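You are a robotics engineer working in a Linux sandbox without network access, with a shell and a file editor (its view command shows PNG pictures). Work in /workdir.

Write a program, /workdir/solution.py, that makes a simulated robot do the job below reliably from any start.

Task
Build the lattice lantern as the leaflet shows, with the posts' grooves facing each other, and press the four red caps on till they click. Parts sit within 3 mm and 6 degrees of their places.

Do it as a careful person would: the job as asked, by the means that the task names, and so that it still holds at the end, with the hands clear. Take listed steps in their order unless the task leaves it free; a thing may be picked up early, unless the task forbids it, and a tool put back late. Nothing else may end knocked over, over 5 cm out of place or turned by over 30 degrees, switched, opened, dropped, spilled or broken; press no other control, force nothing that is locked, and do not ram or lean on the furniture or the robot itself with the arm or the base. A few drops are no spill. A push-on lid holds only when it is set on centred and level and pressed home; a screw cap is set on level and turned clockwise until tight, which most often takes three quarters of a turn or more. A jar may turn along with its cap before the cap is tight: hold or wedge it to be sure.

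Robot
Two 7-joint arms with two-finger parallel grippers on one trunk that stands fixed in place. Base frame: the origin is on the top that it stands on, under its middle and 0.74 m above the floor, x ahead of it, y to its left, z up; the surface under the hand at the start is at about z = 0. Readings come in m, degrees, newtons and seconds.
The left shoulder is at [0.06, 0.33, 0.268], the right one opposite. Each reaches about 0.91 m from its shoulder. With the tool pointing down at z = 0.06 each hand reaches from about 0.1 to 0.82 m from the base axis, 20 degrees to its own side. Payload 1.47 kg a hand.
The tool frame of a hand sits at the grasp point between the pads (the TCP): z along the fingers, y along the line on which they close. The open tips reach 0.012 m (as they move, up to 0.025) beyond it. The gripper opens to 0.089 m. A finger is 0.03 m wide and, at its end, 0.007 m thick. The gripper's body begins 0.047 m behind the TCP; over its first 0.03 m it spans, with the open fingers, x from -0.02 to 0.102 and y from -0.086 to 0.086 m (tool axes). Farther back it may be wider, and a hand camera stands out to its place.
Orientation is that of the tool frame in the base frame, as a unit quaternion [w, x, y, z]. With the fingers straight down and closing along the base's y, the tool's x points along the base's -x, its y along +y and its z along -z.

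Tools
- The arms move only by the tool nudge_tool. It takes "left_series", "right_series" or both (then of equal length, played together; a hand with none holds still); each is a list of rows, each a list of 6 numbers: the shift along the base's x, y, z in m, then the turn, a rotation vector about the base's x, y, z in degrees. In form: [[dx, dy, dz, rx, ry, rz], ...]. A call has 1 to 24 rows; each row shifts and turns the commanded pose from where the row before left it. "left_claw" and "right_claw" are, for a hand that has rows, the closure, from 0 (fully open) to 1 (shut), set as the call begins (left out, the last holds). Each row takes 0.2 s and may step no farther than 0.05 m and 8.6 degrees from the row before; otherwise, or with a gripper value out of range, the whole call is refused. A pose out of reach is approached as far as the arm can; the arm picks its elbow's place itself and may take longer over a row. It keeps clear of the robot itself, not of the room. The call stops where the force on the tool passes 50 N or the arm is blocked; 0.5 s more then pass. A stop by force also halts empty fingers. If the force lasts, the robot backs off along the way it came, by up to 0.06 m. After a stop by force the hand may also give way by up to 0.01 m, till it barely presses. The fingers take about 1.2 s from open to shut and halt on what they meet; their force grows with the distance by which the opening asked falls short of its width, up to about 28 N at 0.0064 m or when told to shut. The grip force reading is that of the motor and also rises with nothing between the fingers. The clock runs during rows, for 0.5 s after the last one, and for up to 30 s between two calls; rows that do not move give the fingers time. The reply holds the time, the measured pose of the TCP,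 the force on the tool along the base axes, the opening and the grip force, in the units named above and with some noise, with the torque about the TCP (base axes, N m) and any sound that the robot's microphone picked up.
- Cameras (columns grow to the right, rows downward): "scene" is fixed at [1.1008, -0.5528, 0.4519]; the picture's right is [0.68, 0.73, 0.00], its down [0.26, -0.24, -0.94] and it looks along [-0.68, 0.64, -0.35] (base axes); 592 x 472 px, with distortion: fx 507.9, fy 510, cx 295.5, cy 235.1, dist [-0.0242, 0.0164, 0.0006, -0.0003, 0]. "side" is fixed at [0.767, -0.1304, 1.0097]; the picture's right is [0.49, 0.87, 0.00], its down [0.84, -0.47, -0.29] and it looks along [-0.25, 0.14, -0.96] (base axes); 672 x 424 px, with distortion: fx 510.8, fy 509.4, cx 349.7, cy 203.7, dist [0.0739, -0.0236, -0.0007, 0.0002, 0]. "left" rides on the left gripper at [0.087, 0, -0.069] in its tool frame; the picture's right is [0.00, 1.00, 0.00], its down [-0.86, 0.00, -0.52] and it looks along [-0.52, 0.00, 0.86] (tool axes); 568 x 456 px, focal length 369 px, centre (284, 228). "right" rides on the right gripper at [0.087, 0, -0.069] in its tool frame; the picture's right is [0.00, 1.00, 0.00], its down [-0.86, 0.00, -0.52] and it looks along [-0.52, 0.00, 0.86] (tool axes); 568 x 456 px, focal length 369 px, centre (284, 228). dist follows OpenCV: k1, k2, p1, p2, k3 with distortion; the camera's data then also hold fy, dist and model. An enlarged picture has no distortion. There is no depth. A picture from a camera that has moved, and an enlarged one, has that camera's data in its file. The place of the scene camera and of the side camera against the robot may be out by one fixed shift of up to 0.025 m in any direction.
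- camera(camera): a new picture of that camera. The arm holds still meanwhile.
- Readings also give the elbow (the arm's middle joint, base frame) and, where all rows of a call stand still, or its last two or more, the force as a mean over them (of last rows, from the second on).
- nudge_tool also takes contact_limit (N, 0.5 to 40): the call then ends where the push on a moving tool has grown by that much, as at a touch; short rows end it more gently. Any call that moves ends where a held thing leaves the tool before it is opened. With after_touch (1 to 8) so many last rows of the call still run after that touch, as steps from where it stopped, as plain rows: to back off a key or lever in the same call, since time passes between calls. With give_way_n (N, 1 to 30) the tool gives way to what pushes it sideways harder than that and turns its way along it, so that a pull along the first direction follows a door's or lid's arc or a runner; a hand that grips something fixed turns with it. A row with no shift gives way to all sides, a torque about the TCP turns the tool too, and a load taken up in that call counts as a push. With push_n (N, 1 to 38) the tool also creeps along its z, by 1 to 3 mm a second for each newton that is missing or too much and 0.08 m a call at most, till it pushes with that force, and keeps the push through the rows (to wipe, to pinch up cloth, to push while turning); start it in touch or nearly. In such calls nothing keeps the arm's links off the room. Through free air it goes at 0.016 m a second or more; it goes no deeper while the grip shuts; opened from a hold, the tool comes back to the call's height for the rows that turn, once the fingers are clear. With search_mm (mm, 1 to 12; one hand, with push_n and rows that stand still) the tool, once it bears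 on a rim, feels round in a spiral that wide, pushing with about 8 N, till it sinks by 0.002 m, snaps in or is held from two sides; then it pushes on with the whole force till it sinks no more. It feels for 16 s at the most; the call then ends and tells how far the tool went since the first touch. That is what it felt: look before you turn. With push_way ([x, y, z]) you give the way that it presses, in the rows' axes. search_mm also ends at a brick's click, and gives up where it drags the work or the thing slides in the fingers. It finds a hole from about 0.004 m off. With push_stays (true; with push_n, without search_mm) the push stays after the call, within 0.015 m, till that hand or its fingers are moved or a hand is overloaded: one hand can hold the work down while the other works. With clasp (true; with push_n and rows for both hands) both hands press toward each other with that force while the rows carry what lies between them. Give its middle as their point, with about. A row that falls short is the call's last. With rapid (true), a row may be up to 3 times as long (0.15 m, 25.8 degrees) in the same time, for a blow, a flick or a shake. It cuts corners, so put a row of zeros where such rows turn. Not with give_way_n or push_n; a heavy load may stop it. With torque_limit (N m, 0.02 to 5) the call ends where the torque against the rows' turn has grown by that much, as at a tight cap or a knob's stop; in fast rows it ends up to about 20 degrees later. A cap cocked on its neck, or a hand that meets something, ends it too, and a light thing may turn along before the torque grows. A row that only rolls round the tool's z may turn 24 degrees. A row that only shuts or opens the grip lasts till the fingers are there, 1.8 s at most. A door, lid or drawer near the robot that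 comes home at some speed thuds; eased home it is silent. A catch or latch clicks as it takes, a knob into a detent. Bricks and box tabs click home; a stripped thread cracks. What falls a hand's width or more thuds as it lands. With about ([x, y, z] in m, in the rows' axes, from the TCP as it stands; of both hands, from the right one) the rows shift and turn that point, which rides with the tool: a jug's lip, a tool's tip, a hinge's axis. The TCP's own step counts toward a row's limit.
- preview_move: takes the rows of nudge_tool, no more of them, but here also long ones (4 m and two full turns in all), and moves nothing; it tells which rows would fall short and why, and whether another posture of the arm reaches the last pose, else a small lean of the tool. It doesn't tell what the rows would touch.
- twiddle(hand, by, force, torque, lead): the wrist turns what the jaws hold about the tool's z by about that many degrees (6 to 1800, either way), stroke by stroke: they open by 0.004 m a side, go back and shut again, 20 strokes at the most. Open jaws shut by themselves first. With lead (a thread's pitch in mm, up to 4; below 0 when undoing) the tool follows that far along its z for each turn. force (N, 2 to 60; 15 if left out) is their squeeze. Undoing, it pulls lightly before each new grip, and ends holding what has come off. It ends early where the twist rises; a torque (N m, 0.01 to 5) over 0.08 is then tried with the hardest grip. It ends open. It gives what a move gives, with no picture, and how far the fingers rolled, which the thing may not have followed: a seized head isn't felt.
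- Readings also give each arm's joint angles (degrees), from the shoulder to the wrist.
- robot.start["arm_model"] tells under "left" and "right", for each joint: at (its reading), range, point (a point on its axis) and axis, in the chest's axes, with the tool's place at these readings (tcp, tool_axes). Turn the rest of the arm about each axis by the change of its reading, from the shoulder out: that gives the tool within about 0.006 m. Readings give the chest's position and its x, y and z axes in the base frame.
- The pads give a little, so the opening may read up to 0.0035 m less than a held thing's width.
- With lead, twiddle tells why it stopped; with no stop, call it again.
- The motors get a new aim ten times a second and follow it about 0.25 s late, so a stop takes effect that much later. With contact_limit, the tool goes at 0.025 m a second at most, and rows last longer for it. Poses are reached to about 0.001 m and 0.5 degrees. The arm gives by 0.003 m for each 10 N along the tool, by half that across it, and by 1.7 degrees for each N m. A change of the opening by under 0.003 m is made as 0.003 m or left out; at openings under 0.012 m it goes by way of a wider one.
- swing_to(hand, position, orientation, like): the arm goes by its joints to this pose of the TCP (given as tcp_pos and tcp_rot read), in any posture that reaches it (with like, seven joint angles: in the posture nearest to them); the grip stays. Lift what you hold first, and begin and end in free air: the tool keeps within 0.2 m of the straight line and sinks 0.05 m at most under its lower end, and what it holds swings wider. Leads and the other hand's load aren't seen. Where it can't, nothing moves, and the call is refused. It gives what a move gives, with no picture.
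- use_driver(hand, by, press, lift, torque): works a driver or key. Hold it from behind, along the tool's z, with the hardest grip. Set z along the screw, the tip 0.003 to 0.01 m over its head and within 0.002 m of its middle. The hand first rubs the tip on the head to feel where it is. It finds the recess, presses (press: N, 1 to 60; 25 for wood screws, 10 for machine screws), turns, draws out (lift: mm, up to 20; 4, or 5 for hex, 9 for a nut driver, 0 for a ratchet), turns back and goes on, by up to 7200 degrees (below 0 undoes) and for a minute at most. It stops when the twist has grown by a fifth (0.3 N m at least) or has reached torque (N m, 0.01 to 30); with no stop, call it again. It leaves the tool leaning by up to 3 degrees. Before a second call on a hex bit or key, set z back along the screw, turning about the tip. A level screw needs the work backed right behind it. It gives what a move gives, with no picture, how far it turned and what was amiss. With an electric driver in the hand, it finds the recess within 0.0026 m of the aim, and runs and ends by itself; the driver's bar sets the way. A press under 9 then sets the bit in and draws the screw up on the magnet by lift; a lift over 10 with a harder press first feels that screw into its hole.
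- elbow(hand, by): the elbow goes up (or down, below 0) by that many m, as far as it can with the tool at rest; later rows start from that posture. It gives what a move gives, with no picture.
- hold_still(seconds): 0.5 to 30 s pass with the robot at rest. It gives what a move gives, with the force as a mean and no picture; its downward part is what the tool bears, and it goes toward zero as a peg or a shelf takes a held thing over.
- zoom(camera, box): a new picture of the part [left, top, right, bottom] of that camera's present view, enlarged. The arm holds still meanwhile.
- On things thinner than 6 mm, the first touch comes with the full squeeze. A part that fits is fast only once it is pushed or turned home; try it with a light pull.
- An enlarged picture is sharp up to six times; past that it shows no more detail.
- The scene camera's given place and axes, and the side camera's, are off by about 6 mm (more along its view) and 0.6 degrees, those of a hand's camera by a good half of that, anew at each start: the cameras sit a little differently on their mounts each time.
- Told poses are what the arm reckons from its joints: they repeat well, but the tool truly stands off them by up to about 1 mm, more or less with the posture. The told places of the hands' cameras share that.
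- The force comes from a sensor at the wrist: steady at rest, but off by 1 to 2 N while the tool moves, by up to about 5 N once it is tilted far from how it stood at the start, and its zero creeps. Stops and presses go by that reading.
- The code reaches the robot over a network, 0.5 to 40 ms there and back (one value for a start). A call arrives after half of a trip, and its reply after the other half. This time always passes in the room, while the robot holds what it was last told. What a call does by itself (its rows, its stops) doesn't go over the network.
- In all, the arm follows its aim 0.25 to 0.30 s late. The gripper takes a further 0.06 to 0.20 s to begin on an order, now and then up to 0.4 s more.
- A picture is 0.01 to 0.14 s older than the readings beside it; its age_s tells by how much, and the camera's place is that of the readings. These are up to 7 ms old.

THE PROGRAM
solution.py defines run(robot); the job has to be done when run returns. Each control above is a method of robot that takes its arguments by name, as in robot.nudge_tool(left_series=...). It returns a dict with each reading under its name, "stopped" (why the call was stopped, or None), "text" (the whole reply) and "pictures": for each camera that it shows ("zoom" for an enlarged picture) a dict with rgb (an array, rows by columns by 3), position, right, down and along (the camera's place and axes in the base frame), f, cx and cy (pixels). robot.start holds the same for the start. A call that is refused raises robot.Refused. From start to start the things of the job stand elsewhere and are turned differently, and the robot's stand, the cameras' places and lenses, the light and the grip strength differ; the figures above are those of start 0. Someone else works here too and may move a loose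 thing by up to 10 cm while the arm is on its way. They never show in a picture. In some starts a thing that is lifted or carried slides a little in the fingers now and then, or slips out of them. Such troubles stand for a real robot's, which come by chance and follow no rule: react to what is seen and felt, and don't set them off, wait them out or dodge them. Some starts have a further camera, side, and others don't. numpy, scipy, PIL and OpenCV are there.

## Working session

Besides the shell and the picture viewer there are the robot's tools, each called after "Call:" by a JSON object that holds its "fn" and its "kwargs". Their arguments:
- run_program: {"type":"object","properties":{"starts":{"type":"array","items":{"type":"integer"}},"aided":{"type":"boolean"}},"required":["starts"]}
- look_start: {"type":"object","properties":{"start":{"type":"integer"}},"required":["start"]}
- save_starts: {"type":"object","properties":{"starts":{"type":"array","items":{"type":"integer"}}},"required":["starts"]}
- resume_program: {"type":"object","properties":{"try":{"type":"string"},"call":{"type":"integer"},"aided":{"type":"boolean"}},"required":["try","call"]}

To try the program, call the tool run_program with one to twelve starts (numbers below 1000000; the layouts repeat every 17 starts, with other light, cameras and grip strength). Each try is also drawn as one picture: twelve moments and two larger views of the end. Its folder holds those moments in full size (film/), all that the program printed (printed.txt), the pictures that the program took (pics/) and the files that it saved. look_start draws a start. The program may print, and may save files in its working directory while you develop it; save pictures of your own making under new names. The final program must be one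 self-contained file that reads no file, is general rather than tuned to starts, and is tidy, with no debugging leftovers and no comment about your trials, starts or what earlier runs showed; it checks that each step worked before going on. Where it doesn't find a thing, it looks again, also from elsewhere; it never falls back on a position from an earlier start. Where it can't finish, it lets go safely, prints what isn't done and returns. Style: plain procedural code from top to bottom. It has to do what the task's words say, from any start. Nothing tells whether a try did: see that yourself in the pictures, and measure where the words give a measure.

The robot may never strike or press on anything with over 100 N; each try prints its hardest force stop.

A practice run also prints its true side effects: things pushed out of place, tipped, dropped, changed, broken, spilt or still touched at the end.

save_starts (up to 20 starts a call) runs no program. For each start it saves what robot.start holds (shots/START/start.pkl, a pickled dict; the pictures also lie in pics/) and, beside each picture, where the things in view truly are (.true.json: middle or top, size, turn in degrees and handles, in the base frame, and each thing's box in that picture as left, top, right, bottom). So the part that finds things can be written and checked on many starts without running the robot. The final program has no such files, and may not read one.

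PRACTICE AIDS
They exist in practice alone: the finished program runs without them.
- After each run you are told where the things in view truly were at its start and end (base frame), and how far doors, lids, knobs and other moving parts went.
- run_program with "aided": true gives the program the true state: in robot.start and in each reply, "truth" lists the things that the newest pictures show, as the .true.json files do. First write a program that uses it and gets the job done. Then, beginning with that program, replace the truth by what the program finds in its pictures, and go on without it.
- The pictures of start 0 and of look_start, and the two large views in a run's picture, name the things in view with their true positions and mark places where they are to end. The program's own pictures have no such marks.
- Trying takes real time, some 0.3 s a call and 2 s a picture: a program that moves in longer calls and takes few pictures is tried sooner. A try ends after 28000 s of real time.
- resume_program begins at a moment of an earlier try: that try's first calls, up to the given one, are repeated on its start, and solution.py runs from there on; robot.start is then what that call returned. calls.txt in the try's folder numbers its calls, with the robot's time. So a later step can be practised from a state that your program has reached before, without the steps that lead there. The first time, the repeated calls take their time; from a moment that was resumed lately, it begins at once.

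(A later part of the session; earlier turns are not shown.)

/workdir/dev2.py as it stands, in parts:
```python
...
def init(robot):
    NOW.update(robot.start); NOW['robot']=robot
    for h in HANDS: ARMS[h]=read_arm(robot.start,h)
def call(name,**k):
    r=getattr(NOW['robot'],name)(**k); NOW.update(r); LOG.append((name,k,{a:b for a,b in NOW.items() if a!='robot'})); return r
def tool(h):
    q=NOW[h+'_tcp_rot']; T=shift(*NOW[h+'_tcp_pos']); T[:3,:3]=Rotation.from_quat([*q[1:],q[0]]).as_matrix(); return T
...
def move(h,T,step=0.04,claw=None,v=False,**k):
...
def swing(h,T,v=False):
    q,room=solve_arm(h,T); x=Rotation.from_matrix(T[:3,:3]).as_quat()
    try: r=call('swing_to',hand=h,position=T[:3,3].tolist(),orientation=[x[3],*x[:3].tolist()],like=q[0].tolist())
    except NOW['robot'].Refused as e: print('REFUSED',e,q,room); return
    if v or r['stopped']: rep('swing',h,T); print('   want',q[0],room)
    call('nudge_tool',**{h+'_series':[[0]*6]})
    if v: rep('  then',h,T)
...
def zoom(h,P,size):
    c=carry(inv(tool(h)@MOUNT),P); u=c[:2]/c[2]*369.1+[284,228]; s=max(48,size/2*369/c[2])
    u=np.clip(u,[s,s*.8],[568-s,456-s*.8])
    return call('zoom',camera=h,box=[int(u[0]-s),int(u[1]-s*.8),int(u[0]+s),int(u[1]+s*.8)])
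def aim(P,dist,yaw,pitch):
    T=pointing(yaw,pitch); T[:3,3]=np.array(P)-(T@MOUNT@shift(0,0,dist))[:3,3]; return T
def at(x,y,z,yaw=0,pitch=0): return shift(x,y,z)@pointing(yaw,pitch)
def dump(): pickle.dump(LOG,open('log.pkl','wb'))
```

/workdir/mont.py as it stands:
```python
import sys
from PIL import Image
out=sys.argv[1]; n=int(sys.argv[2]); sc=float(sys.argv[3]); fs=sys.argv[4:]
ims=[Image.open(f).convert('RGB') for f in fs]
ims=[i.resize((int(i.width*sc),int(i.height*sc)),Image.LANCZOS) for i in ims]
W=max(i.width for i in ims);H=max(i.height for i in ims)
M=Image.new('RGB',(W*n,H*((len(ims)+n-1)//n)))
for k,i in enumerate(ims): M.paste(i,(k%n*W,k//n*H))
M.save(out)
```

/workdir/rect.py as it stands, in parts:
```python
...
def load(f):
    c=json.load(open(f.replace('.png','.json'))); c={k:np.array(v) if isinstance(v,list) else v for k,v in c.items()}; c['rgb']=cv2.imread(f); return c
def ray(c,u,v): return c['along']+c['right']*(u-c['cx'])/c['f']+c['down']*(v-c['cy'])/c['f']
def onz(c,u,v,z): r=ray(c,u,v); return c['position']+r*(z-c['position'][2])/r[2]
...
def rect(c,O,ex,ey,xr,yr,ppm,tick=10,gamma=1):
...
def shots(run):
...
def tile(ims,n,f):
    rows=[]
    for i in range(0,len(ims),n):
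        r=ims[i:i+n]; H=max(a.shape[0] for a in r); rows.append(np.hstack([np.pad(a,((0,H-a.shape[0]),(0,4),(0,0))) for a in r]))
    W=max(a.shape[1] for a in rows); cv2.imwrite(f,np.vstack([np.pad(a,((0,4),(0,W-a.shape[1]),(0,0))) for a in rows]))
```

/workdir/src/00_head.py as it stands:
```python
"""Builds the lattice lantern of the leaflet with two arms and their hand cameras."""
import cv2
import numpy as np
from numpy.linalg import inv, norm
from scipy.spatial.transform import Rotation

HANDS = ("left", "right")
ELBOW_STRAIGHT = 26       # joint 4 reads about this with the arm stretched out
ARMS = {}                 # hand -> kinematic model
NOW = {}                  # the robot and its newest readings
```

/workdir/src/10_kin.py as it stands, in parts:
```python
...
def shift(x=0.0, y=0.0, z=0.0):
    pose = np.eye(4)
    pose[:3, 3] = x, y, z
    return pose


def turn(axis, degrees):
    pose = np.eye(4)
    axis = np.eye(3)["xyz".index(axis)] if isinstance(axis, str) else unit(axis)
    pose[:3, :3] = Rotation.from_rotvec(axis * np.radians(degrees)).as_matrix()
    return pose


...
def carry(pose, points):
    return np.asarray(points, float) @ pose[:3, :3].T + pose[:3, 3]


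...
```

View /workdir/v/a.png

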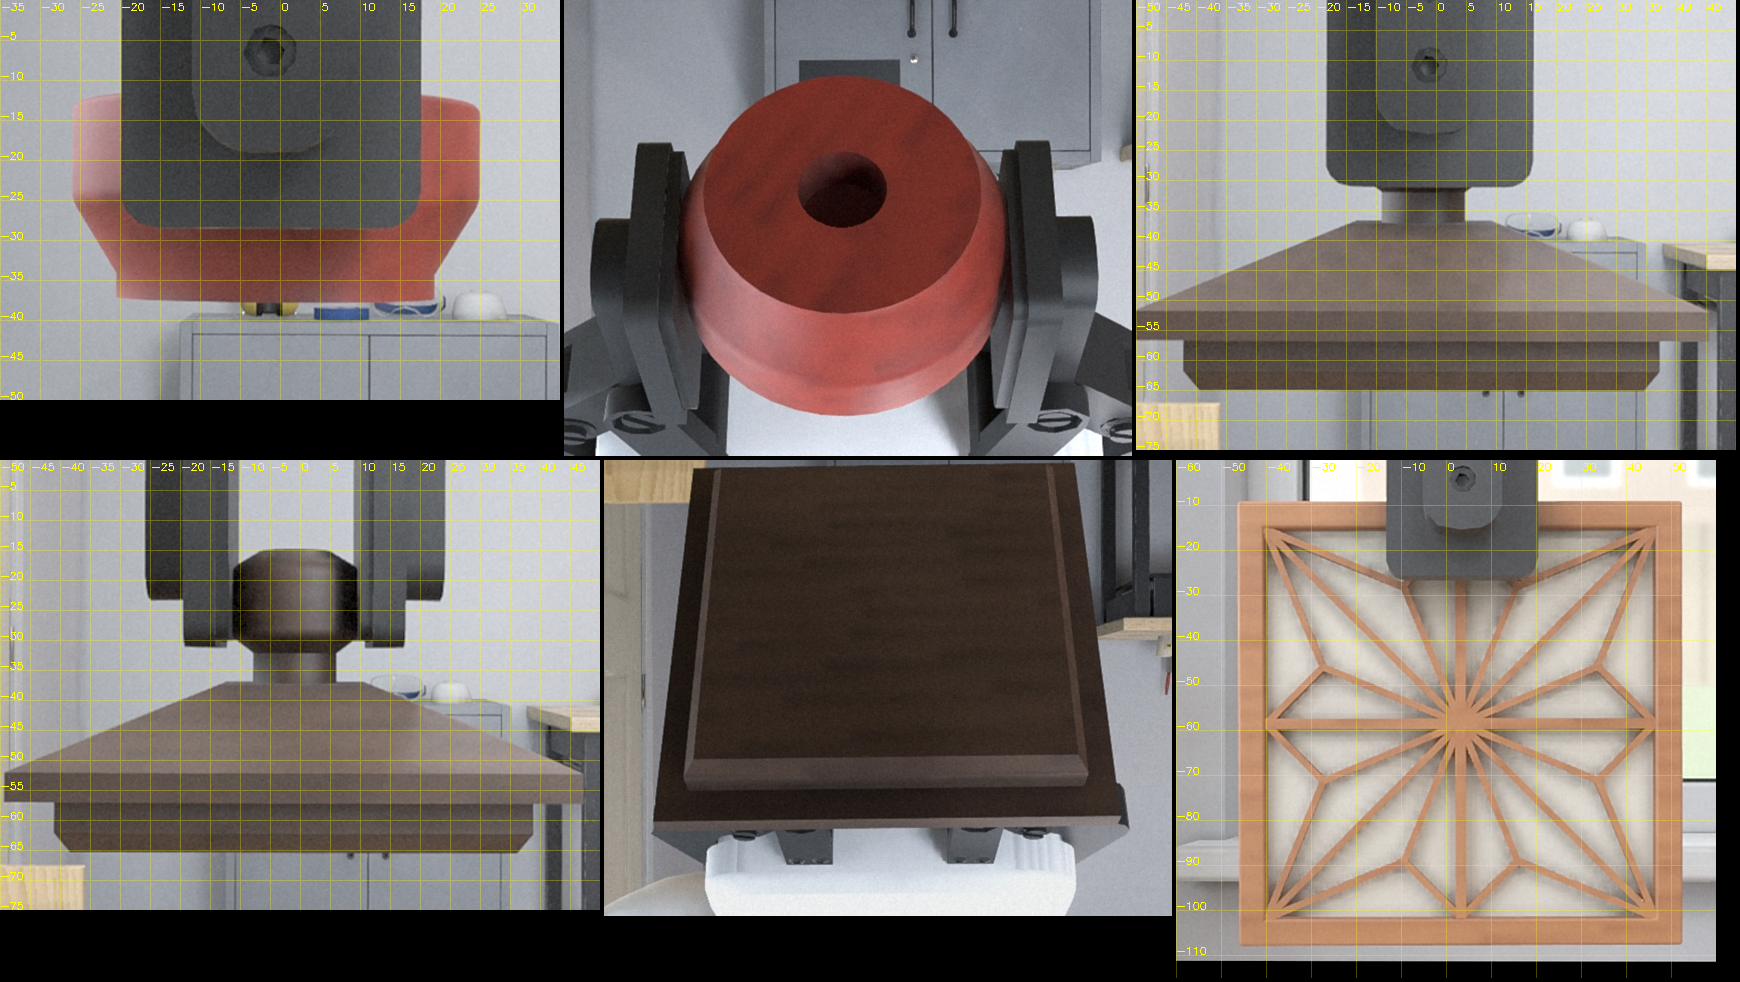

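View /workdir/v/b.png

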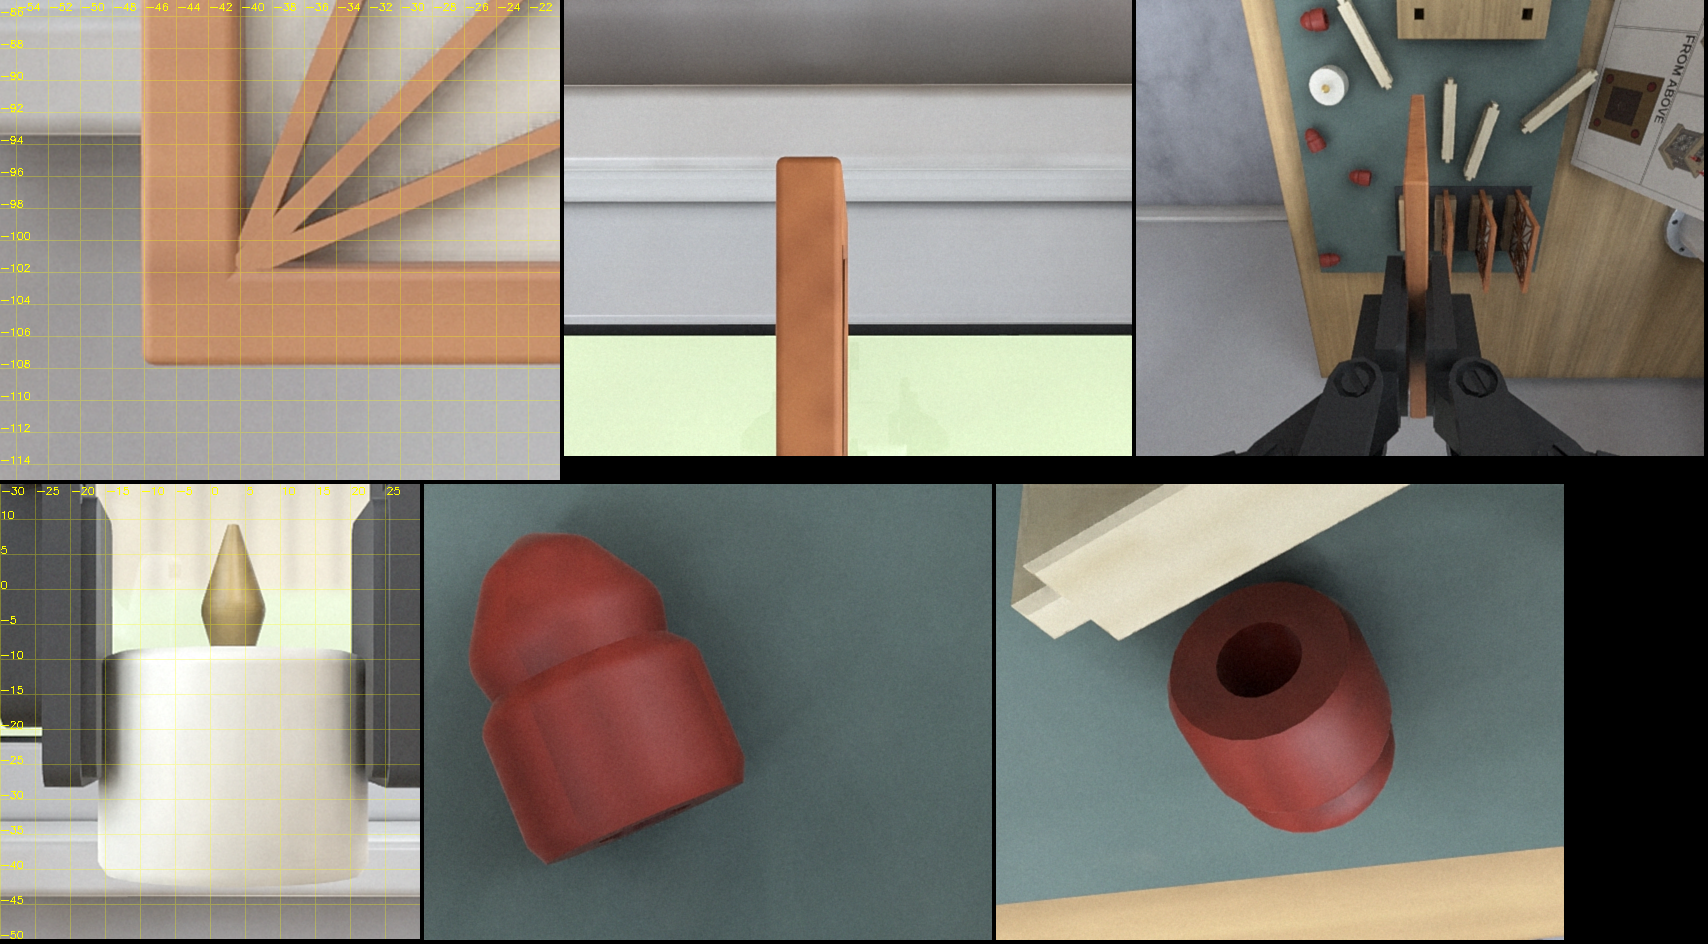

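```bash
cd /workdir; cat > /tmp/t.py <<'E'
import sys; sys.path.insert(0,'/workdir')
from rect import *
S=shots('runs/006_start1'); ims=[]
c=S[14]; a=onz(c,222,345,0.022); b=onz(c,112,62,0.022); e=(b-a)/np.linalg.norm(b-a); print(np.linalg.norm(b-a))
ims.append(rect(c,a,np.cross(e,[0,0,1]),e,(-14,14),(-4,32),14,2,.7))
c=load('runs/003_start1/pics/005_zoom.png'); o=onz(c,258,203,0.153); ims.append(rect(c,o,[0,1,0],[-1,0,0],(-13,13),(-13,13),19,2,.7))
c=load('runs/003_start1/pics/025_zoom.png'); o=onz(c,278,204,0.032); ims.append(rect(c,o,[0,1,0],[-1,0,0],(30,54),(-12,12),20,2,1.5))
S=shots('runs/005_start1'); c=S[4]; T=c['rightT']; ims.append(rect(c,T[:3,3]+T[:3,1]*.005,-T[:3,0],[0,0,1],(-15,15),(-152,-120),15,2,.7))
tile(ims,4,'v/a.png')
E
python3 /tmp/t.py
```

```text
0.026774847935112856
```

View /workdir/v/a.png

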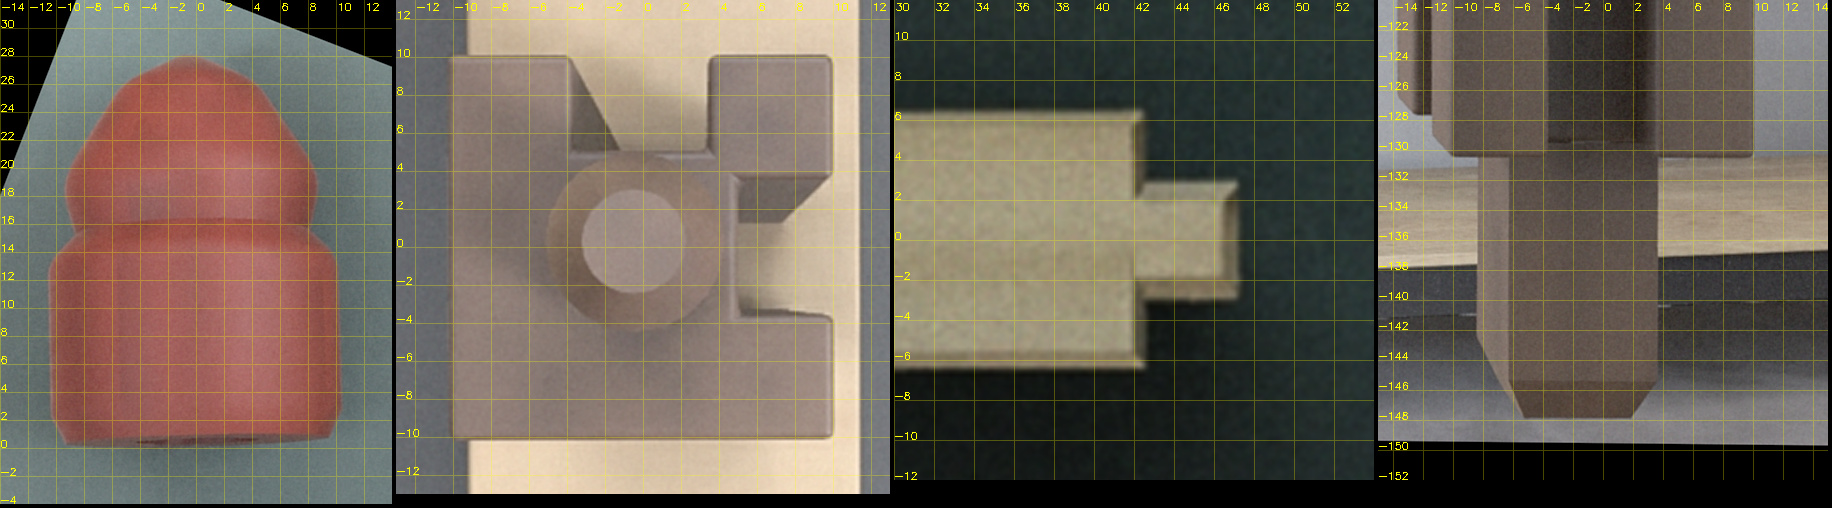

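```bash
cd /workdir
cat > /tmp/main.py <<'E'
PARK={'left':at(0.25,0.44,0.40,120),'right':at(0.25,-0.44,0.40,-120)}
def run(robot):
    init(robot)
    tr={t['name']:t for t in robot.start['truth']} if isinstance(robot.start['truth'],list) else {t['name']:t for t in robot.start['truth']['things']}
    B=shift(*tr['oak lantern base']['centre'])@turn('z',tr['oak lantern base']['yaw']-90); yaw=tr['oak lantern base']['yaw']-90
    for h in HANDS:
        T=tool(h); T[2,3]=max(T[2,3],0.3); move(h,T); swing(h,PARK[h])
    for h,ss in (('left',(0.36,0.12)),('right',(-0.36,-0.12))):
        for s in ss:
            P=carry(B,[0.045,s+0.005,-0.017]); swing(h,aim(P,0.45,yaw+180,31)); call('camera',camera=h)
        P=B[:3,3] if h=='left' else np.array(tr['oak top frame']['centre'])
        az=np.degrees(np.arctan2(P[1]-ARMS[h]['point'][0][1],P[0]-0.06))
        for y,p,d in [(45,12,.28),(135,12,.28),(225,12,.28),(315,12,.28),(180,45,.28),(180,-5,.28)]:
            swing(h,aim(P,d,az+y,p)); call('camera',camera=h)
        T=tool(h); T[2,3]=0.3; move(h,T); swing(h,PARK[h])
    call('camera',camera='scene')
    dump()
E
cat src/00_head.py src/10_kin.py dev2.py /tmp/main.py > solution.py
```

```text
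(no output)
```

Call:
{"fn": "run_program", "kwargs": {"starts": [17,20,21,24,25,27,29,30], "aided": true}}

```text
start 17: the program ran to its end; ended at 79 s after 61 calls; force stops 0; side effects: none; picture: runs/007_start17/film.png
truly, at the start (base frame, m): oak lantern base middle [0.425, 0.02, 0.029], turned 90.0 degrees; red candle cup middle [0.608, -0.182, 0.024], turned 73.0 degrees; battery candle middle [0.624, 0.195, 0.037], turned 99.0 degrees; grooved walnut post middle [0.546, -0.305, 0.096], turned 90.0 degrees; lattice panel middle [0.492, 0.325, 0.064], turned 90.0 degrees; maple rail middle [0.271, 0.29, 0.017], turned -146.0 degrees; grooved walnut post middle [0.492, -0.305, 0.096], turned 90.0 degrees; lattice panel middle [0.444, 0.325, 0.064], turned 90.0 degrees; maple rail middle [0.411, 0.187, 0.022], turned 81.0 degrees; grooved walnut post middle [0.438, -0.305, 0.096], turned 90.0 degrees; lattice panel middle [0.396, 0.325, 0.064], turned 90.0 degrees; maple rail middle [0.555, -0.106, 0.022], turned 178.0 degrees; grooved walnut post middle [0.384, -0.305, 0.096], turned 90.0 degrees; lattice panel middle [0.348, 0.325, 0.064], turned 90.0 degrees; maple rail middle [0.538, 0.191, 0.022], turned 92.0 degrees; oak top frame middle [0.41, -0.163, 0.017], turned 90.0 degrees
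truly, at the end (base frame, m): oak lantern base middle [0.425, 0.02, 0.029], turned 90.0 degrees; red candle cup middle [0.608, -0.182, 0.024], turned 73.0 degrees; battery candle middle [0.624, 0.195, 0.037], turned 99.0 degrees; grooved walnut post middle [0.546, -0.305, 0.096], turned 90.0 degrees; lattice panel middle [0.492, 0.325, 0.064], turned 90.0 degrees; maple rail middle [0.271, 0.29, 0.017], turned -146.0 degrees; grooved walnut post middle [0.492, -0.305, 0.096], turned 90.0 degrees; lattice panel middle [0.444, 0.325, 0.064], turned 90.0 degrees; maple rail middle [0.411, 0.187, 0.022], turned 81.0 degrees; grooved walnut post middle [0.438, -0.305, 0.096], turned 90.0 degrees; lattice panel middle [0.396, 0.325, 0.064], turned 90.0 degrees; maple rail middle [0.555, -0.106, 0.022], turned 178.0 degrees; grooved walnut post middle [0.384, -0.305, 0.096], turned 90.0 degrees; lattice panel middle [0.348, 0.325, 0.064], turned 90.0 degrees; maple rail middle [0.538, 0.191, 0.022], turned 92.0 degrees; oak top frame middle [0.41, -0.163, 0.017], turned 90.0 degrees

start 20: the program ran to its end; ended at 77 s after 61 calls; force stops 0; side effects: lantern leaflet is still touched; picture: runs/007_start20/film.png
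truly, at the start (base frame, m): oak lantern base middle [0.425, 0.02, 0.029], turned 90.0 degrees; red candle cup middle [0.626, -0.08, 0.024], turned 0.0 degrees; battery candle middle [0.625, -0.252, 0.037], turned 106.0 degrees; grooved walnut post middle [0.546, -0.305, 0.096], turned 90.0 degrees; lattice panel middle [0.492, 0.325, 0.064], turned 90.0 degrees; maple rail middle [0.307, 0.068, 0.022], turned -73.0 degrees; grooved walnut post middle [0.492, -0.305, 0.096], turned 90.0 degrees; lattice panel middle [0.444, 0.325, 0.064], turned 90.0 degrees; maple rail middle [0.264, 0.318, 0.01], turned 132.0 degrees; grooved walnut post middle [0.438, -0.305, 0.096], turned 90.0 degrees; lattice panel middle [0.396, 0.325, 0.064], turned 90.0 degrees; maple rail middle [0.457, 0.419, 0.022], turned -4.0 degrees; grooved walnut post middle [0.384, -0.305, 0.096], turned 90.0 degrees; lattice panel middle [0.348, 0.325, 0.064], turned 90.0 degrees; maple rail middle [0.464, 0.2, 0.022], turned -173.0 degrees; oak top frame middle [0.41, -0.163, 0.017], turned 90.0 degrees
truly, at the end (base frame, m): oak lantern base middle [0.425, 0.02, 0.029], turned 90.0 degrees; red candle cup middle [0.626, -0.08, 0.024], turned 0.0 degrees; battery candle middle [0.625, -0.252, 0.037], turned 106.0 degrees; grooved walnut post middle [0.546, -0.305, 0.096], turned 90.0 degrees; lattice panel middle [0.492, 0.325, 0.064], turned 90.0 degrees; maple rail middle [0.307, 0.068, 0.022], turned -73.0 degrees; grooved walnut post middle [0.492, -0.305, 0.096], turned 90.0 degrees; lattice panel middle [0.444, 0.325, 0.064], turned 90.0 degrees; maple rail middle [0.264, 0.318, 0.01], turned 132.0 degrees; grooved walnut post middle [0.438, -0.305, 0.096], turned 90.0 degrees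; lattice panel middle [0.396, 0.325, 0.064], turned 90.0 degrees; maple rail middle [0.457, 0.419, 0.022], turned -4.0 degrees; grooved walnut post middle [0.384, -0.305, 0.096], turned 90.0 degrees; lattice panel middle [0.348, 0.325, 0.064], turned 90.0 degrees; maple rail middle [0.464, 0.2, 0.022], turned -173.0 degrees; oak top frame middle [0.41, -0.163, 0.017], turned 90.0 degrees

start 21: the program ran to its end; ended at 77 s after 61 calls; force stops 0; side effects: lantern leaflet is still touched; picture: runs/007_start21/film.png
truly, at the start (base frame, m): oak lantern base middle [0.422, 0.015, 0.029], turned 90.0 degrees; red candle cup middle [0.598, -0.202, 0.024], turned -113.0 degrees; battery candle middle [0.61, -0.28, 0.037], turned 30.0 degrees; grooved walnut post middle [0.543, -0.31, 0.096], turned 90.0 degrees; lattice panel middle [0.49, 0.32, 0.064], turned 90.0 degrees; maple rail middle [0.337, 0.213, 0.022], turned 53.0 degrees; grooved walnut post middle [0.489, -0.31, 0.096], turned 90.0 degrees; lattice panel middle [0.442, 0.32, 0.064], turned 90.0 degrees; maple rail middle [0.394, 0.18, 0.022], turned 90.0 degrees; grooved walnut post middle [0.435, -0.31, 0.096], turned 90.0 degrees; lattice panel middle [0.394, 0.32, 0.064], turned 90.0 degrees; maple rail middle [0.442, 0.18, 0.022], turned 90.0 degrees; grooved walnut post middle [0.381, -0.31, 0.096], turned 90.0 degrees; lattice panel middle [0.346, 0.32, 0.064], turned 90.0 degrees; maple rail middle [0.641, 0.219, 0.007], turned -89.0 degrees; oak top frame middle [0.407, -0.168, 0.017], turned 90.0 degrees
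truly, at the end (base frame, m): oak lantern base middle [0.423, 0.015, 0.029], turned 90.0 degrees; red candle cup middle [0.598, -0.202, 0.024], turned -113.0 degrees; battery candle middle [0.61, -0.28, 0.037], turned 30.0 degrees; grooved walnut post middle [0.543, -0.31, 0.096], turned 90.0 degrees; lattice panel middle [0.49, 0.32, 0.064], turned 90.0 degrees; maple rail middle [0.337, 0.213, 0.022], turned 53.0 degrees; grooved walnut post middle [0.489, -0.31, 0.096], turned 90.0 degrees; lattice panel middle [0.442, 0.32, 0.064], turned 90.0 degrees; maple rail middle [0.394, 0.18, 0.022], turned 90.0 degrees; grooved walnut post middle [0.435, -0.31, 0.096], turned 90.0 degrees; lattice panel middle [0.394, 0.32, 0.064], turned 90.0 degrees; maple rail middle [0.442, 0.18, 0.022], turned 90.0 degrees; grooved walnut post middle [0.381, -0.31, 0.096], turned 90.0 degrees; lattice panel middle [0.346, 0.32, 0.064], turned 90.0 degrees; maple rail middle [0.641, 0.219, 0.007], turned -89.0 degrees; oak top frame middle [0.407, -0.168, 0.017], turned 90.0 degrees

start 24: the program ran to its end; ended at 76 s after 61 calls; force stops 0; side effects: lantern leaflet is still touched; picture: runs/007_start24/film.png
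truly, at the start (base frame, m): oak lantern base middle [0.425, -0.08, 0.029], turned 90.0 degrees; red candle cup middle [0.586, -0.262, 0.024], turned 163.0 degrees; battery candle middle [0.555, -0.164, 0.037], turned 150.0 degrees; grooved walnut post middle [0.546, -0.405, 0.096], turned 90.0 degrees; lattice panel middle [0.492, 0.225, 0.064], turned 90.0 degrees; maple rail middle [0.273, 0.049, 0.007], turned -83.0 degrees; grooved walnut post middle [0.492, -0.405, 0.096], turned 90.0 degrees; lattice panel middle [0.444, 0.225, 0.064], turned 90.0 degrees; maple rail middle [0.374, 0.101, 0.022], turned -173.0 degrees; grooved walnut post middle [0.438, -0.405, 0.096], turned 90.0 degrees; lattice panel middle [0.396, 0.225, 0.064], turned 90.0 degrees; maple rail middle [0.608, 0.06, 0.022], turned 107.0 degrees; grooved walnut post middle [0.384, -0.405, 0.096], turned 90.0 degrees; lattice panel middle [0.348, 0.225, 0.064], turned 90.0 degrees; maple rail middle [0.492, 0.085, 0.022], turned 90.0 degrees; oak top frame middle [0.41, -0.263, 0.017], turned 90.0 degrees
truly, at the end (base frame, m): oak lantern base middle [0.425, -0.08, 0.029], turned 90.0 degrees; red candle cup middle [0.586, -0.262, 0.024], turned 163.0 degrees; battery candle middle [0.555, -0.164, 0.037], turned 150.0 degrees; grooved walnut post middle [0.546, -0.405, 0.096], turned 90.0 degrees; lattice panel middle [0.492, 0.225, 0.064], turned 90.0 degrees; maple rail middle [0.278, 0.049, 0.007], turned -84.0 degrees; grooved walnut post middle [0.492, -0.405, 0.096], turned 90.0 degrees; lattice panel middle [0.444, 0.225, 0.064], turned 90.0 degrees; maple rail middle [0.374, 0.101, 0.022], turned -173.0 degrees; grooved walnut post middle [0.438, -0.405, 0.096], turned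 90.0 degrees; lattice panel middle [0.396, 0.225, 0.064], turned 90.0 degrees; maple rail middle [0.608, 0.06, 0.022], turned 107.0 degrees; grooved walnut post middle [0.384, -0.405, 0.096], turned 90.0 degrees; lattice panel middle [0.348, 0.225, 0.064], turned 90.0 degrees; maple rail middle [0.492, 0.085, 0.022], turned 90.0 degrees; oak top frame middle [0.41, -0.263, 0.017], turned 90.0 degrees

start 25: the program ran to its end; ended at 77 s after 61 calls; force stops 0; side effects: lantern leaflet is still touched; picture: runs/007_start25/film.png
truly, at the start (base frame, m): oak lantern base middle [0.425, 0.02, 0.029], turned 90.0 degrees; red candle cup middle [0.628, -0.203, 0.024], turned -127.0 degrees; battery candle middle [0.674, -0.118, 0.019], turned 91.0 degrees; grooved walnut post middle [0.546, -0.305, 0.096], turned 90.0 degrees; lattice panel middle [0.492, 0.325, 0.064], turned 90.0 degrees; maple rail middle [0.327, 0.13, 0.022], turned 166.0 degrees; grooved walnut post middle [0.492, -0.305, 0.096], turned 90.0 degrees; lattice panel middle [0.444, 0.325, 0.064], turned 90.0 degrees; maple rail middle [0.396, 0.185, 0.022], turned 90.0 degrees; grooved walnut post middle [0.438, -0.305, 0.096], turned 90.0 degrees; lattice panel middle [0.396, 0.325, 0.064], turned 90.0 degrees; maple rail middle [0.444, 0.185, 0.022], turned 90.0 degrees; grooved walnut post middle [0.384, -0.305, 0.096], turned 90.0 degrees; lattice panel middle [0.348, 0.325, 0.064], turned 90.0 degrees; maple rail middle [0.638, 0.166, 0.02], turned 122.0 degrees; oak top frame middle [0.41, -0.163, 0.017], turned 90.0 degrees
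truly, at the end (base frame, m): oak lantern base middle [0.425, 0.02, 0.029], turned 90.0 degrees; red candle cup middle [0.628, -0.203, 0.024], turned -127.0 degrees; battery candle middle [0.674, -0.118, 0.019], turned 91.0 degrees; grooved walnut post middle [0.546, -0.305, 0.096], turned 90.0 degrees; lattice panel middle [0.492, 0.325, 0.064], turned 90.0 degrees; maple rail middle [0.335, 0.129, 0.022], turned 165.0 degrees; grooved walnut post middle [0.492, -0.305, 0.096], turned 90.0 degrees; lattice panel middle [0.444, 0.325, 0.064], turned 90.0 degrees; maple rail middle [0.396, 0.185, 0.022], turned 90.0 degrees; grooved walnut post middle [0.438, -0.305, 0.096], turned 90.0 degrees; lattice panel middle [0.396, 0.325, 0.064], turned 90.0 degrees; maple rail middle [0.444, 0.185, 0.022], turned 90.0 degrees; grooved walnut post middle [0.384, -0.305, 0.096], turned 90.0 degrees; lattice panel middle [0.348, 0.325, 0.064], turned 90.0 degrees; maple rail middle [0.638, 0.166, 0.02], turned 121.0 degrees; oak top frame middle [0.41, -0.163, 0.017], turned 90.0 degrees

start 27: the program ran to its end; ended at 74 s after 61 calls; force stops 0; side effects: none; picture: runs/007_start27/film.png
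truly, at the start (base frame, m): oak lantern base middle [0.425, 0.02, 0.029], turned 90.0 degrees; red candle cup middle [0.639, -0.348, 0.02], turned 26.0 degrees; battery candle middle [0.551, -0.089, 0.037], turned 88.0 degrees; grooved walnut post middle [0.546, -0.305, 0.096], turned 90.0 degrees; lattice panel middle [0.492, 0.325, 0.064], turned 90.0 degrees; maple rail middle [0.311, 0.208, 0.022], turned -62.0 degrees; grooved walnut post middle [0.492, -0.305, 0.096], turned 90.0 degrees; lattice panel middle [0.444, 0.325, 0.064], turned 90.0 degrees; maple rail middle [0.402, 0.153, 0.022], turned 18.0 degrees; grooved walnut post middle [0.438, -0.305, 0.096], turned 90.0 degrees; lattice panel middle [0.396, 0.325, 0.064], turned 90.0 degrees; maple rail middle [0.574, 0.199, 0.022], turned -134.0 degrees; grooved walnut post middle [0.384, -0.305, 0.096], turned 90.0 degrees; lattice panel middle [0.348, 0.325, 0.064], turned 90.0 degrees; maple rail middle [0.492, 0.185, 0.022], turned 90.0 degrees; oak top frame middle [0.41, -0.163, 0.017], turned 90.0 degrees
truly, at the end (base frame, m): oak lantern base middle [0.425, 0.02, 0.029], turned 90.0 degrees; red candle cup middle [0.639, -0.348, 0.02], turned 26.0 degrees; battery candle middle [0.551, -0.089, 0.037], turned 88.0 degrees; grooved walnut post middle [0.546, -0.305, 0.096], turned 90.0 degrees; lattice panel middle [0.492, 0.325, 0.064], turned 90.0 degrees; maple rail middle [0.311, 0.208, 0.022], turned -62.0 degrees; grooved walnut post middle [0.492, -0.305, 0.096], turned 90.0 degrees; lattice panel middle [0.444, 0.325, 0.064], turned 90.0 degrees; maple rail middle [0.402, 0.153, 0.022], turned 18.0 degrees; grooved walnut post middle [0.438, -0.305, 0.096], turned 90.0 degrees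; lattice panel middle [0.396, 0.325, 0.064], turned 90.0 degrees; maple rail middle [0.574, 0.199, 0.022], turned -134.0 degrees; grooved walnut post middle [0.384, -0.305, 0.096], turned 90.0 degrees; lattice panel middle [0.348, 0.325, 0.064], turned 90.0 degrees; maple rail middle [0.492, 0.185, 0.022], turned 90.0 degrees; oak top frame middle [0.41, -0.163, 0.017], turned 90.0 degrees

start 29: the program ran to its end; ended at 77 s after 61 calls; force stops 0; side effects: none; picture: runs/007_start29/film.png
truly, at the start (base frame, m): oak lantern base middle [0.475, 0.17, 0.029], turned 90.0 degrees; red candle cup middle [0.615, -0.04, 0.024], turned 90.0 degrees; battery candle middle [0.604, 0.086, 0.037], turned -56.0 degrees; grooved walnut post middle [0.596, -0.155, 0.096], turned 90.0 degrees; lattice panel middle [0.542, 0.475, 0.064], turned 90.0 degrees; maple rail middle [0.398, 0.335, 0.022], turned 90.0 degrees; grooved walnut post middle [0.542, -0.155, 0.096], turned 90.0 degrees; lattice panel middle [0.494, 0.475, 0.064], turned 90.0 degrees; maple rail middle [0.33, 0.143, 0.007], turned -92.0 degrees; grooved walnut post middle [0.488, -0.155, 0.096], turned 90.0 degrees; lattice panel middle [0.446, 0.475, 0.064], turned 90.0 degrees; maple rail middle [0.472, 0.346, 0.022], turned 120.0 degrees; grooved walnut post middle [0.434, -0.155, 0.096], turned 90.0 degrees; lattice panel middle [0.398, 0.475, 0.064], turned 90.0 degrees; maple rail middle [0.57, 0.321, 0.022], turned -171.0 degrees; oak top frame middle [0.46, -0.013, 0.017], turned 90.0 degrees
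truly, at the end (base frame, m): oak lantern base middle [0.475, 0.17, 0.029], turned 90.0 degrees; red candle cup middle [0.615, -0.04, 0.024], turned 90.0 degrees; battery candle middle [0.604, 0.086, 0.037], turned -56.0 degrees; grooved walnut post middle [0.596, -0.155, 0.096], turned 90.0 degrees; lattice panel middle [0.542, 0.475, 0.064], turned 90.0 degrees; maple rail middle [0.398, 0.335, 0.022], turned 90.0 degrees; grooved walnut post middle [0.542, -0.155, 0.096], turned 90.0 degrees; lattice panel middle [0.494, 0.475, 0.064], turned 90.0 degrees; maple rail middle [0.33, 0.143, 0.007], turned -92.0 degrees; grooved walnut post middle [0.488, -0.155, 0.096], turned 90.0 degrees; lattice panel middle [0.446, 0.475, 0.064], turned 90.0 degrees; maple rail middle [0.472, 0.346, 0.022], turned 120.0 degrees; grooved walnut post middle [0.434, -0.155, 0.096], turned 90.0 degrees; lattice panel middle [0.398, 0.475, 0.064], turned 90.0 degrees; maple rail middle [0.57, 0.321, 0.022], turned -171.0 degrees; oak top frame middle [0.46, -0.013, 0.017], turned 90.0 degrees

start 30: the program ran to its end; ended at 76 s after 61 calls; force stops 0; side effects: none; picture: runs/007_start30/film.png
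truly, at the start (base frame, m): oak lantern base middle [0.456, 0.067, 0.029], turned 45.0 degrees; red candle cup middle [0.443, -0.214, 0.024], turned 142.0 degrees; battery candle middle [0.509, -0.134, 0.037], turned -78.0 degrees; grooved walnut post middle [0.312, -0.248, 0.096], turned 45.0 degrees; lattice panel middle [0.719, 0.235, 0.064], turned 45.0 degrees; maple rail middle [0.549, 0.404, 0.01], turned 88.0 degrees; grooved walnut post middle [0.274, -0.21, 0.096], turned 45.0 degrees; lattice panel middle [0.685, 0.269, 0.064], turned 45.0 degrees; maple rail middle [0.552, 0.204, 0.022], turned 45.0 degrees; grooved walnut post middle [0.235, -0.172, 0.096], turned 45.0 degrees; lattice panel middle [0.651, 0.303, 0.064], turned 45.0 degrees; maple rail middle [0.586, 0.17, 0.022], turned 45.0 degrees; grooved walnut post middle [0.197, -0.134, 0.096], turned 45.0 degrees; lattice panel middle [0.617, 0.337, 0.064], turned 45.0 degrees; maple rail middle [0.615, 0.11, 0.022], turned 84.0 degrees; oak top frame middle [0.316, -0.052, 0.017], turned 45.0 degrees
truly, at the end (base frame, m): oak lantern base middle [0.456, 0.067, 0.029], turned 45.0 degrees; red candle cup middle [0.443, -0.214, 0.024], turned 142.0 degrees; battery candle middle [0.509, -0.134, 0.037], turned -78.0 degrees; grooved walnut post middle [0.312, -0.248, 0.096], turned 45.0 degrees; lattice panel middle [0.719, 0.235, 0.064], turned 45.0 degrees; maple rail middle [0.549, 0.404, 0.01], turned 88.0 degrees; grooved walnut post middle [0.274, -0.21, 0.096], turned 45.0 degrees; lattice panel middle [0.685, 0.269, 0.064], turned 45.0 degrees; maple rail middle [0.552, 0.204, 0.022], turned 45.0 degrees; grooved walnut post middle [0.235, -0.172, 0.096], turned 45.0 degrees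; lattice panel middle [0.651, 0.303, 0.064], turned 45.0 degrees; maple rail middle [0.586, 0.17, 0.022], turned 45.0 degrees; grooved walnut post middle [0.197, -0.134, 0.096], turned 45.0 degrees; lattice panel middle [0.617, 0.337, 0.064], turned 45.0 degrees; maple rail middle [0.615, 0.11, 0.022], turned 84.0 degrees; oak top frame middle [0.316, -0.052, 0.017], turned 45.0 degrees
```

```bash
cd /workdir; ls runs; du -sh runs; df -h . | tail -1
```

```text
002_start1
003_start1
004_start1
005_start1
006_start1
007_start17
007_start20
007_start21
007_start24
007_start25
007_start27
007_start29
007_start30
283M	runs
/dev/vda        252G  1.8G   80G   3% /
```

```bash
cd /workdir; cat runs/007_start24/printed.txt | head; python3 mont.py v/a.png 6 0.55 runs/007_start24/film/*.png; python3 mont.py v/b.png 4 0.8 $(ls runs/007_start24/pics/*.png | tail -n +5 | sed -n '1p;2p;9p;10p;3p;7p;8p;17p')
```

```text
(no output)
```

View /workdir/v/a.png

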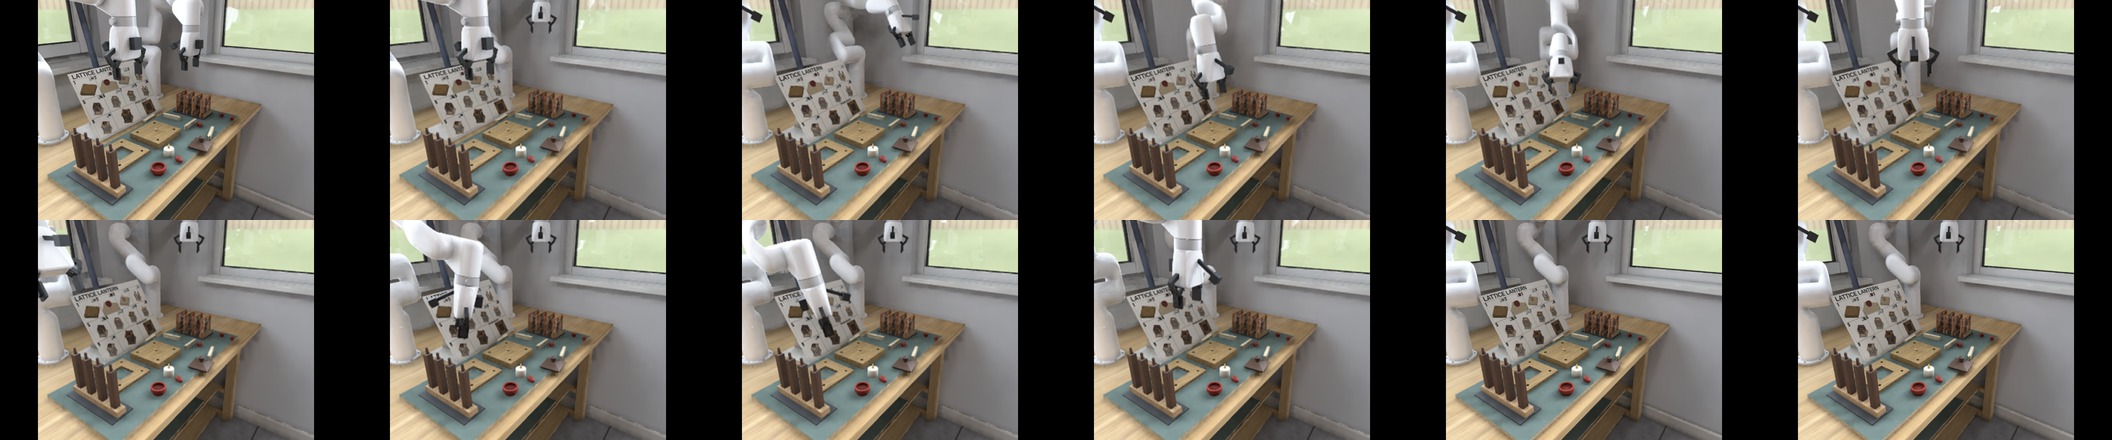

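View /workdir/v/b.png

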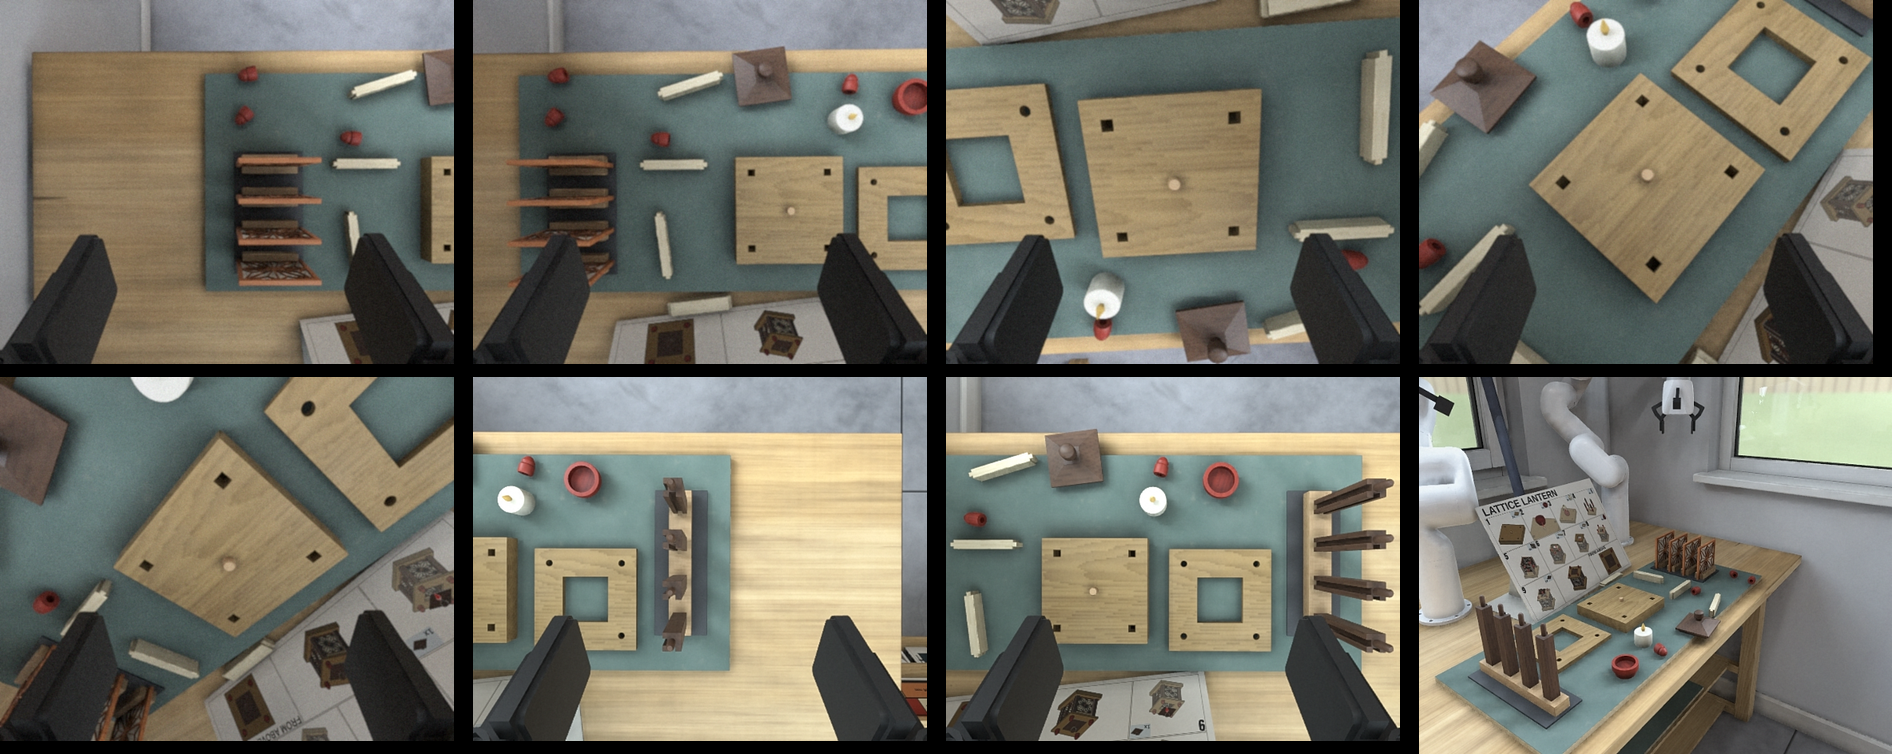

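```bash
cd /workdir; cat > /tmp/t.py <<'E'
import sys; sys.path.insert(0,'/workdir')
from rect import *
np.set_printoptions(precision=4,suppress=True)
L=lambda n: load(f'runs/002_start1/pics/00{n}_zoom.png')
def tri(obs):
    A=0;b=0
    for c,u,v in obs:
        r=ray(c,u,v); r/=np.linalg.norm(r); M=np.eye(3)-np.outer(r,r); A=A+M; b=b+M@c['position']
    return np.linalg.solve(A,b)
print('TR',tri([(L(2),608,28),(L(4),557,130)]),'BL',tri([(L(2),63,316),(L(5),30,332)]),onz(L(2),63,316,0.004),'BR',onz(L(2),526,373,0.004))
E
python3 /tmp/t.py
cat > /tmp/main.py <<'E'
def run(robot):
    init(robot)
    swing('right',at(0.35,-0.40,0.40,180))
    for az,r in [(0,.3),(15,.3),(30,.4),(30,.22)]:
        swing('left',at(0.06+r*np.cos(np.radians(az)),0.33+r*np.sin(np.radians(az)),0.4,150),1)
        c=robot.start['pictures']['scene']; d=np.array([0.06,0.27,0.25])-c['position']; u=np.array([c['cx']+c['f']*(d@c['right'])/(d@c['along']),c['cy']+c['f']*(d@c['down'])/(d@c['along'])])
        call('zoom',camera='scene',box=[int(u[0]-75),max(0,int(u[1]-60)),int(u[0]+75),int(u[1]+60)])
        T=aim([0.06,0.3,0.25],0.5,125,-30); swing('right',T); zoom('right',[0.06,0.3,0.25],0.4)
        swing('right',at(0.35,-0.40,0.40,180))
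    dump()
E
cat src/00_head.py src/10_kin.py dev2.py /tmp/main.py > solution.py
```

```text
TR [0.1086 0.2382 0.2543] BL [ 0.2694 -0.1765 -0.0015] [ 0.2736 -0.1755  0.004 ] BR [0.2641 0.2417 0.004 ]
```

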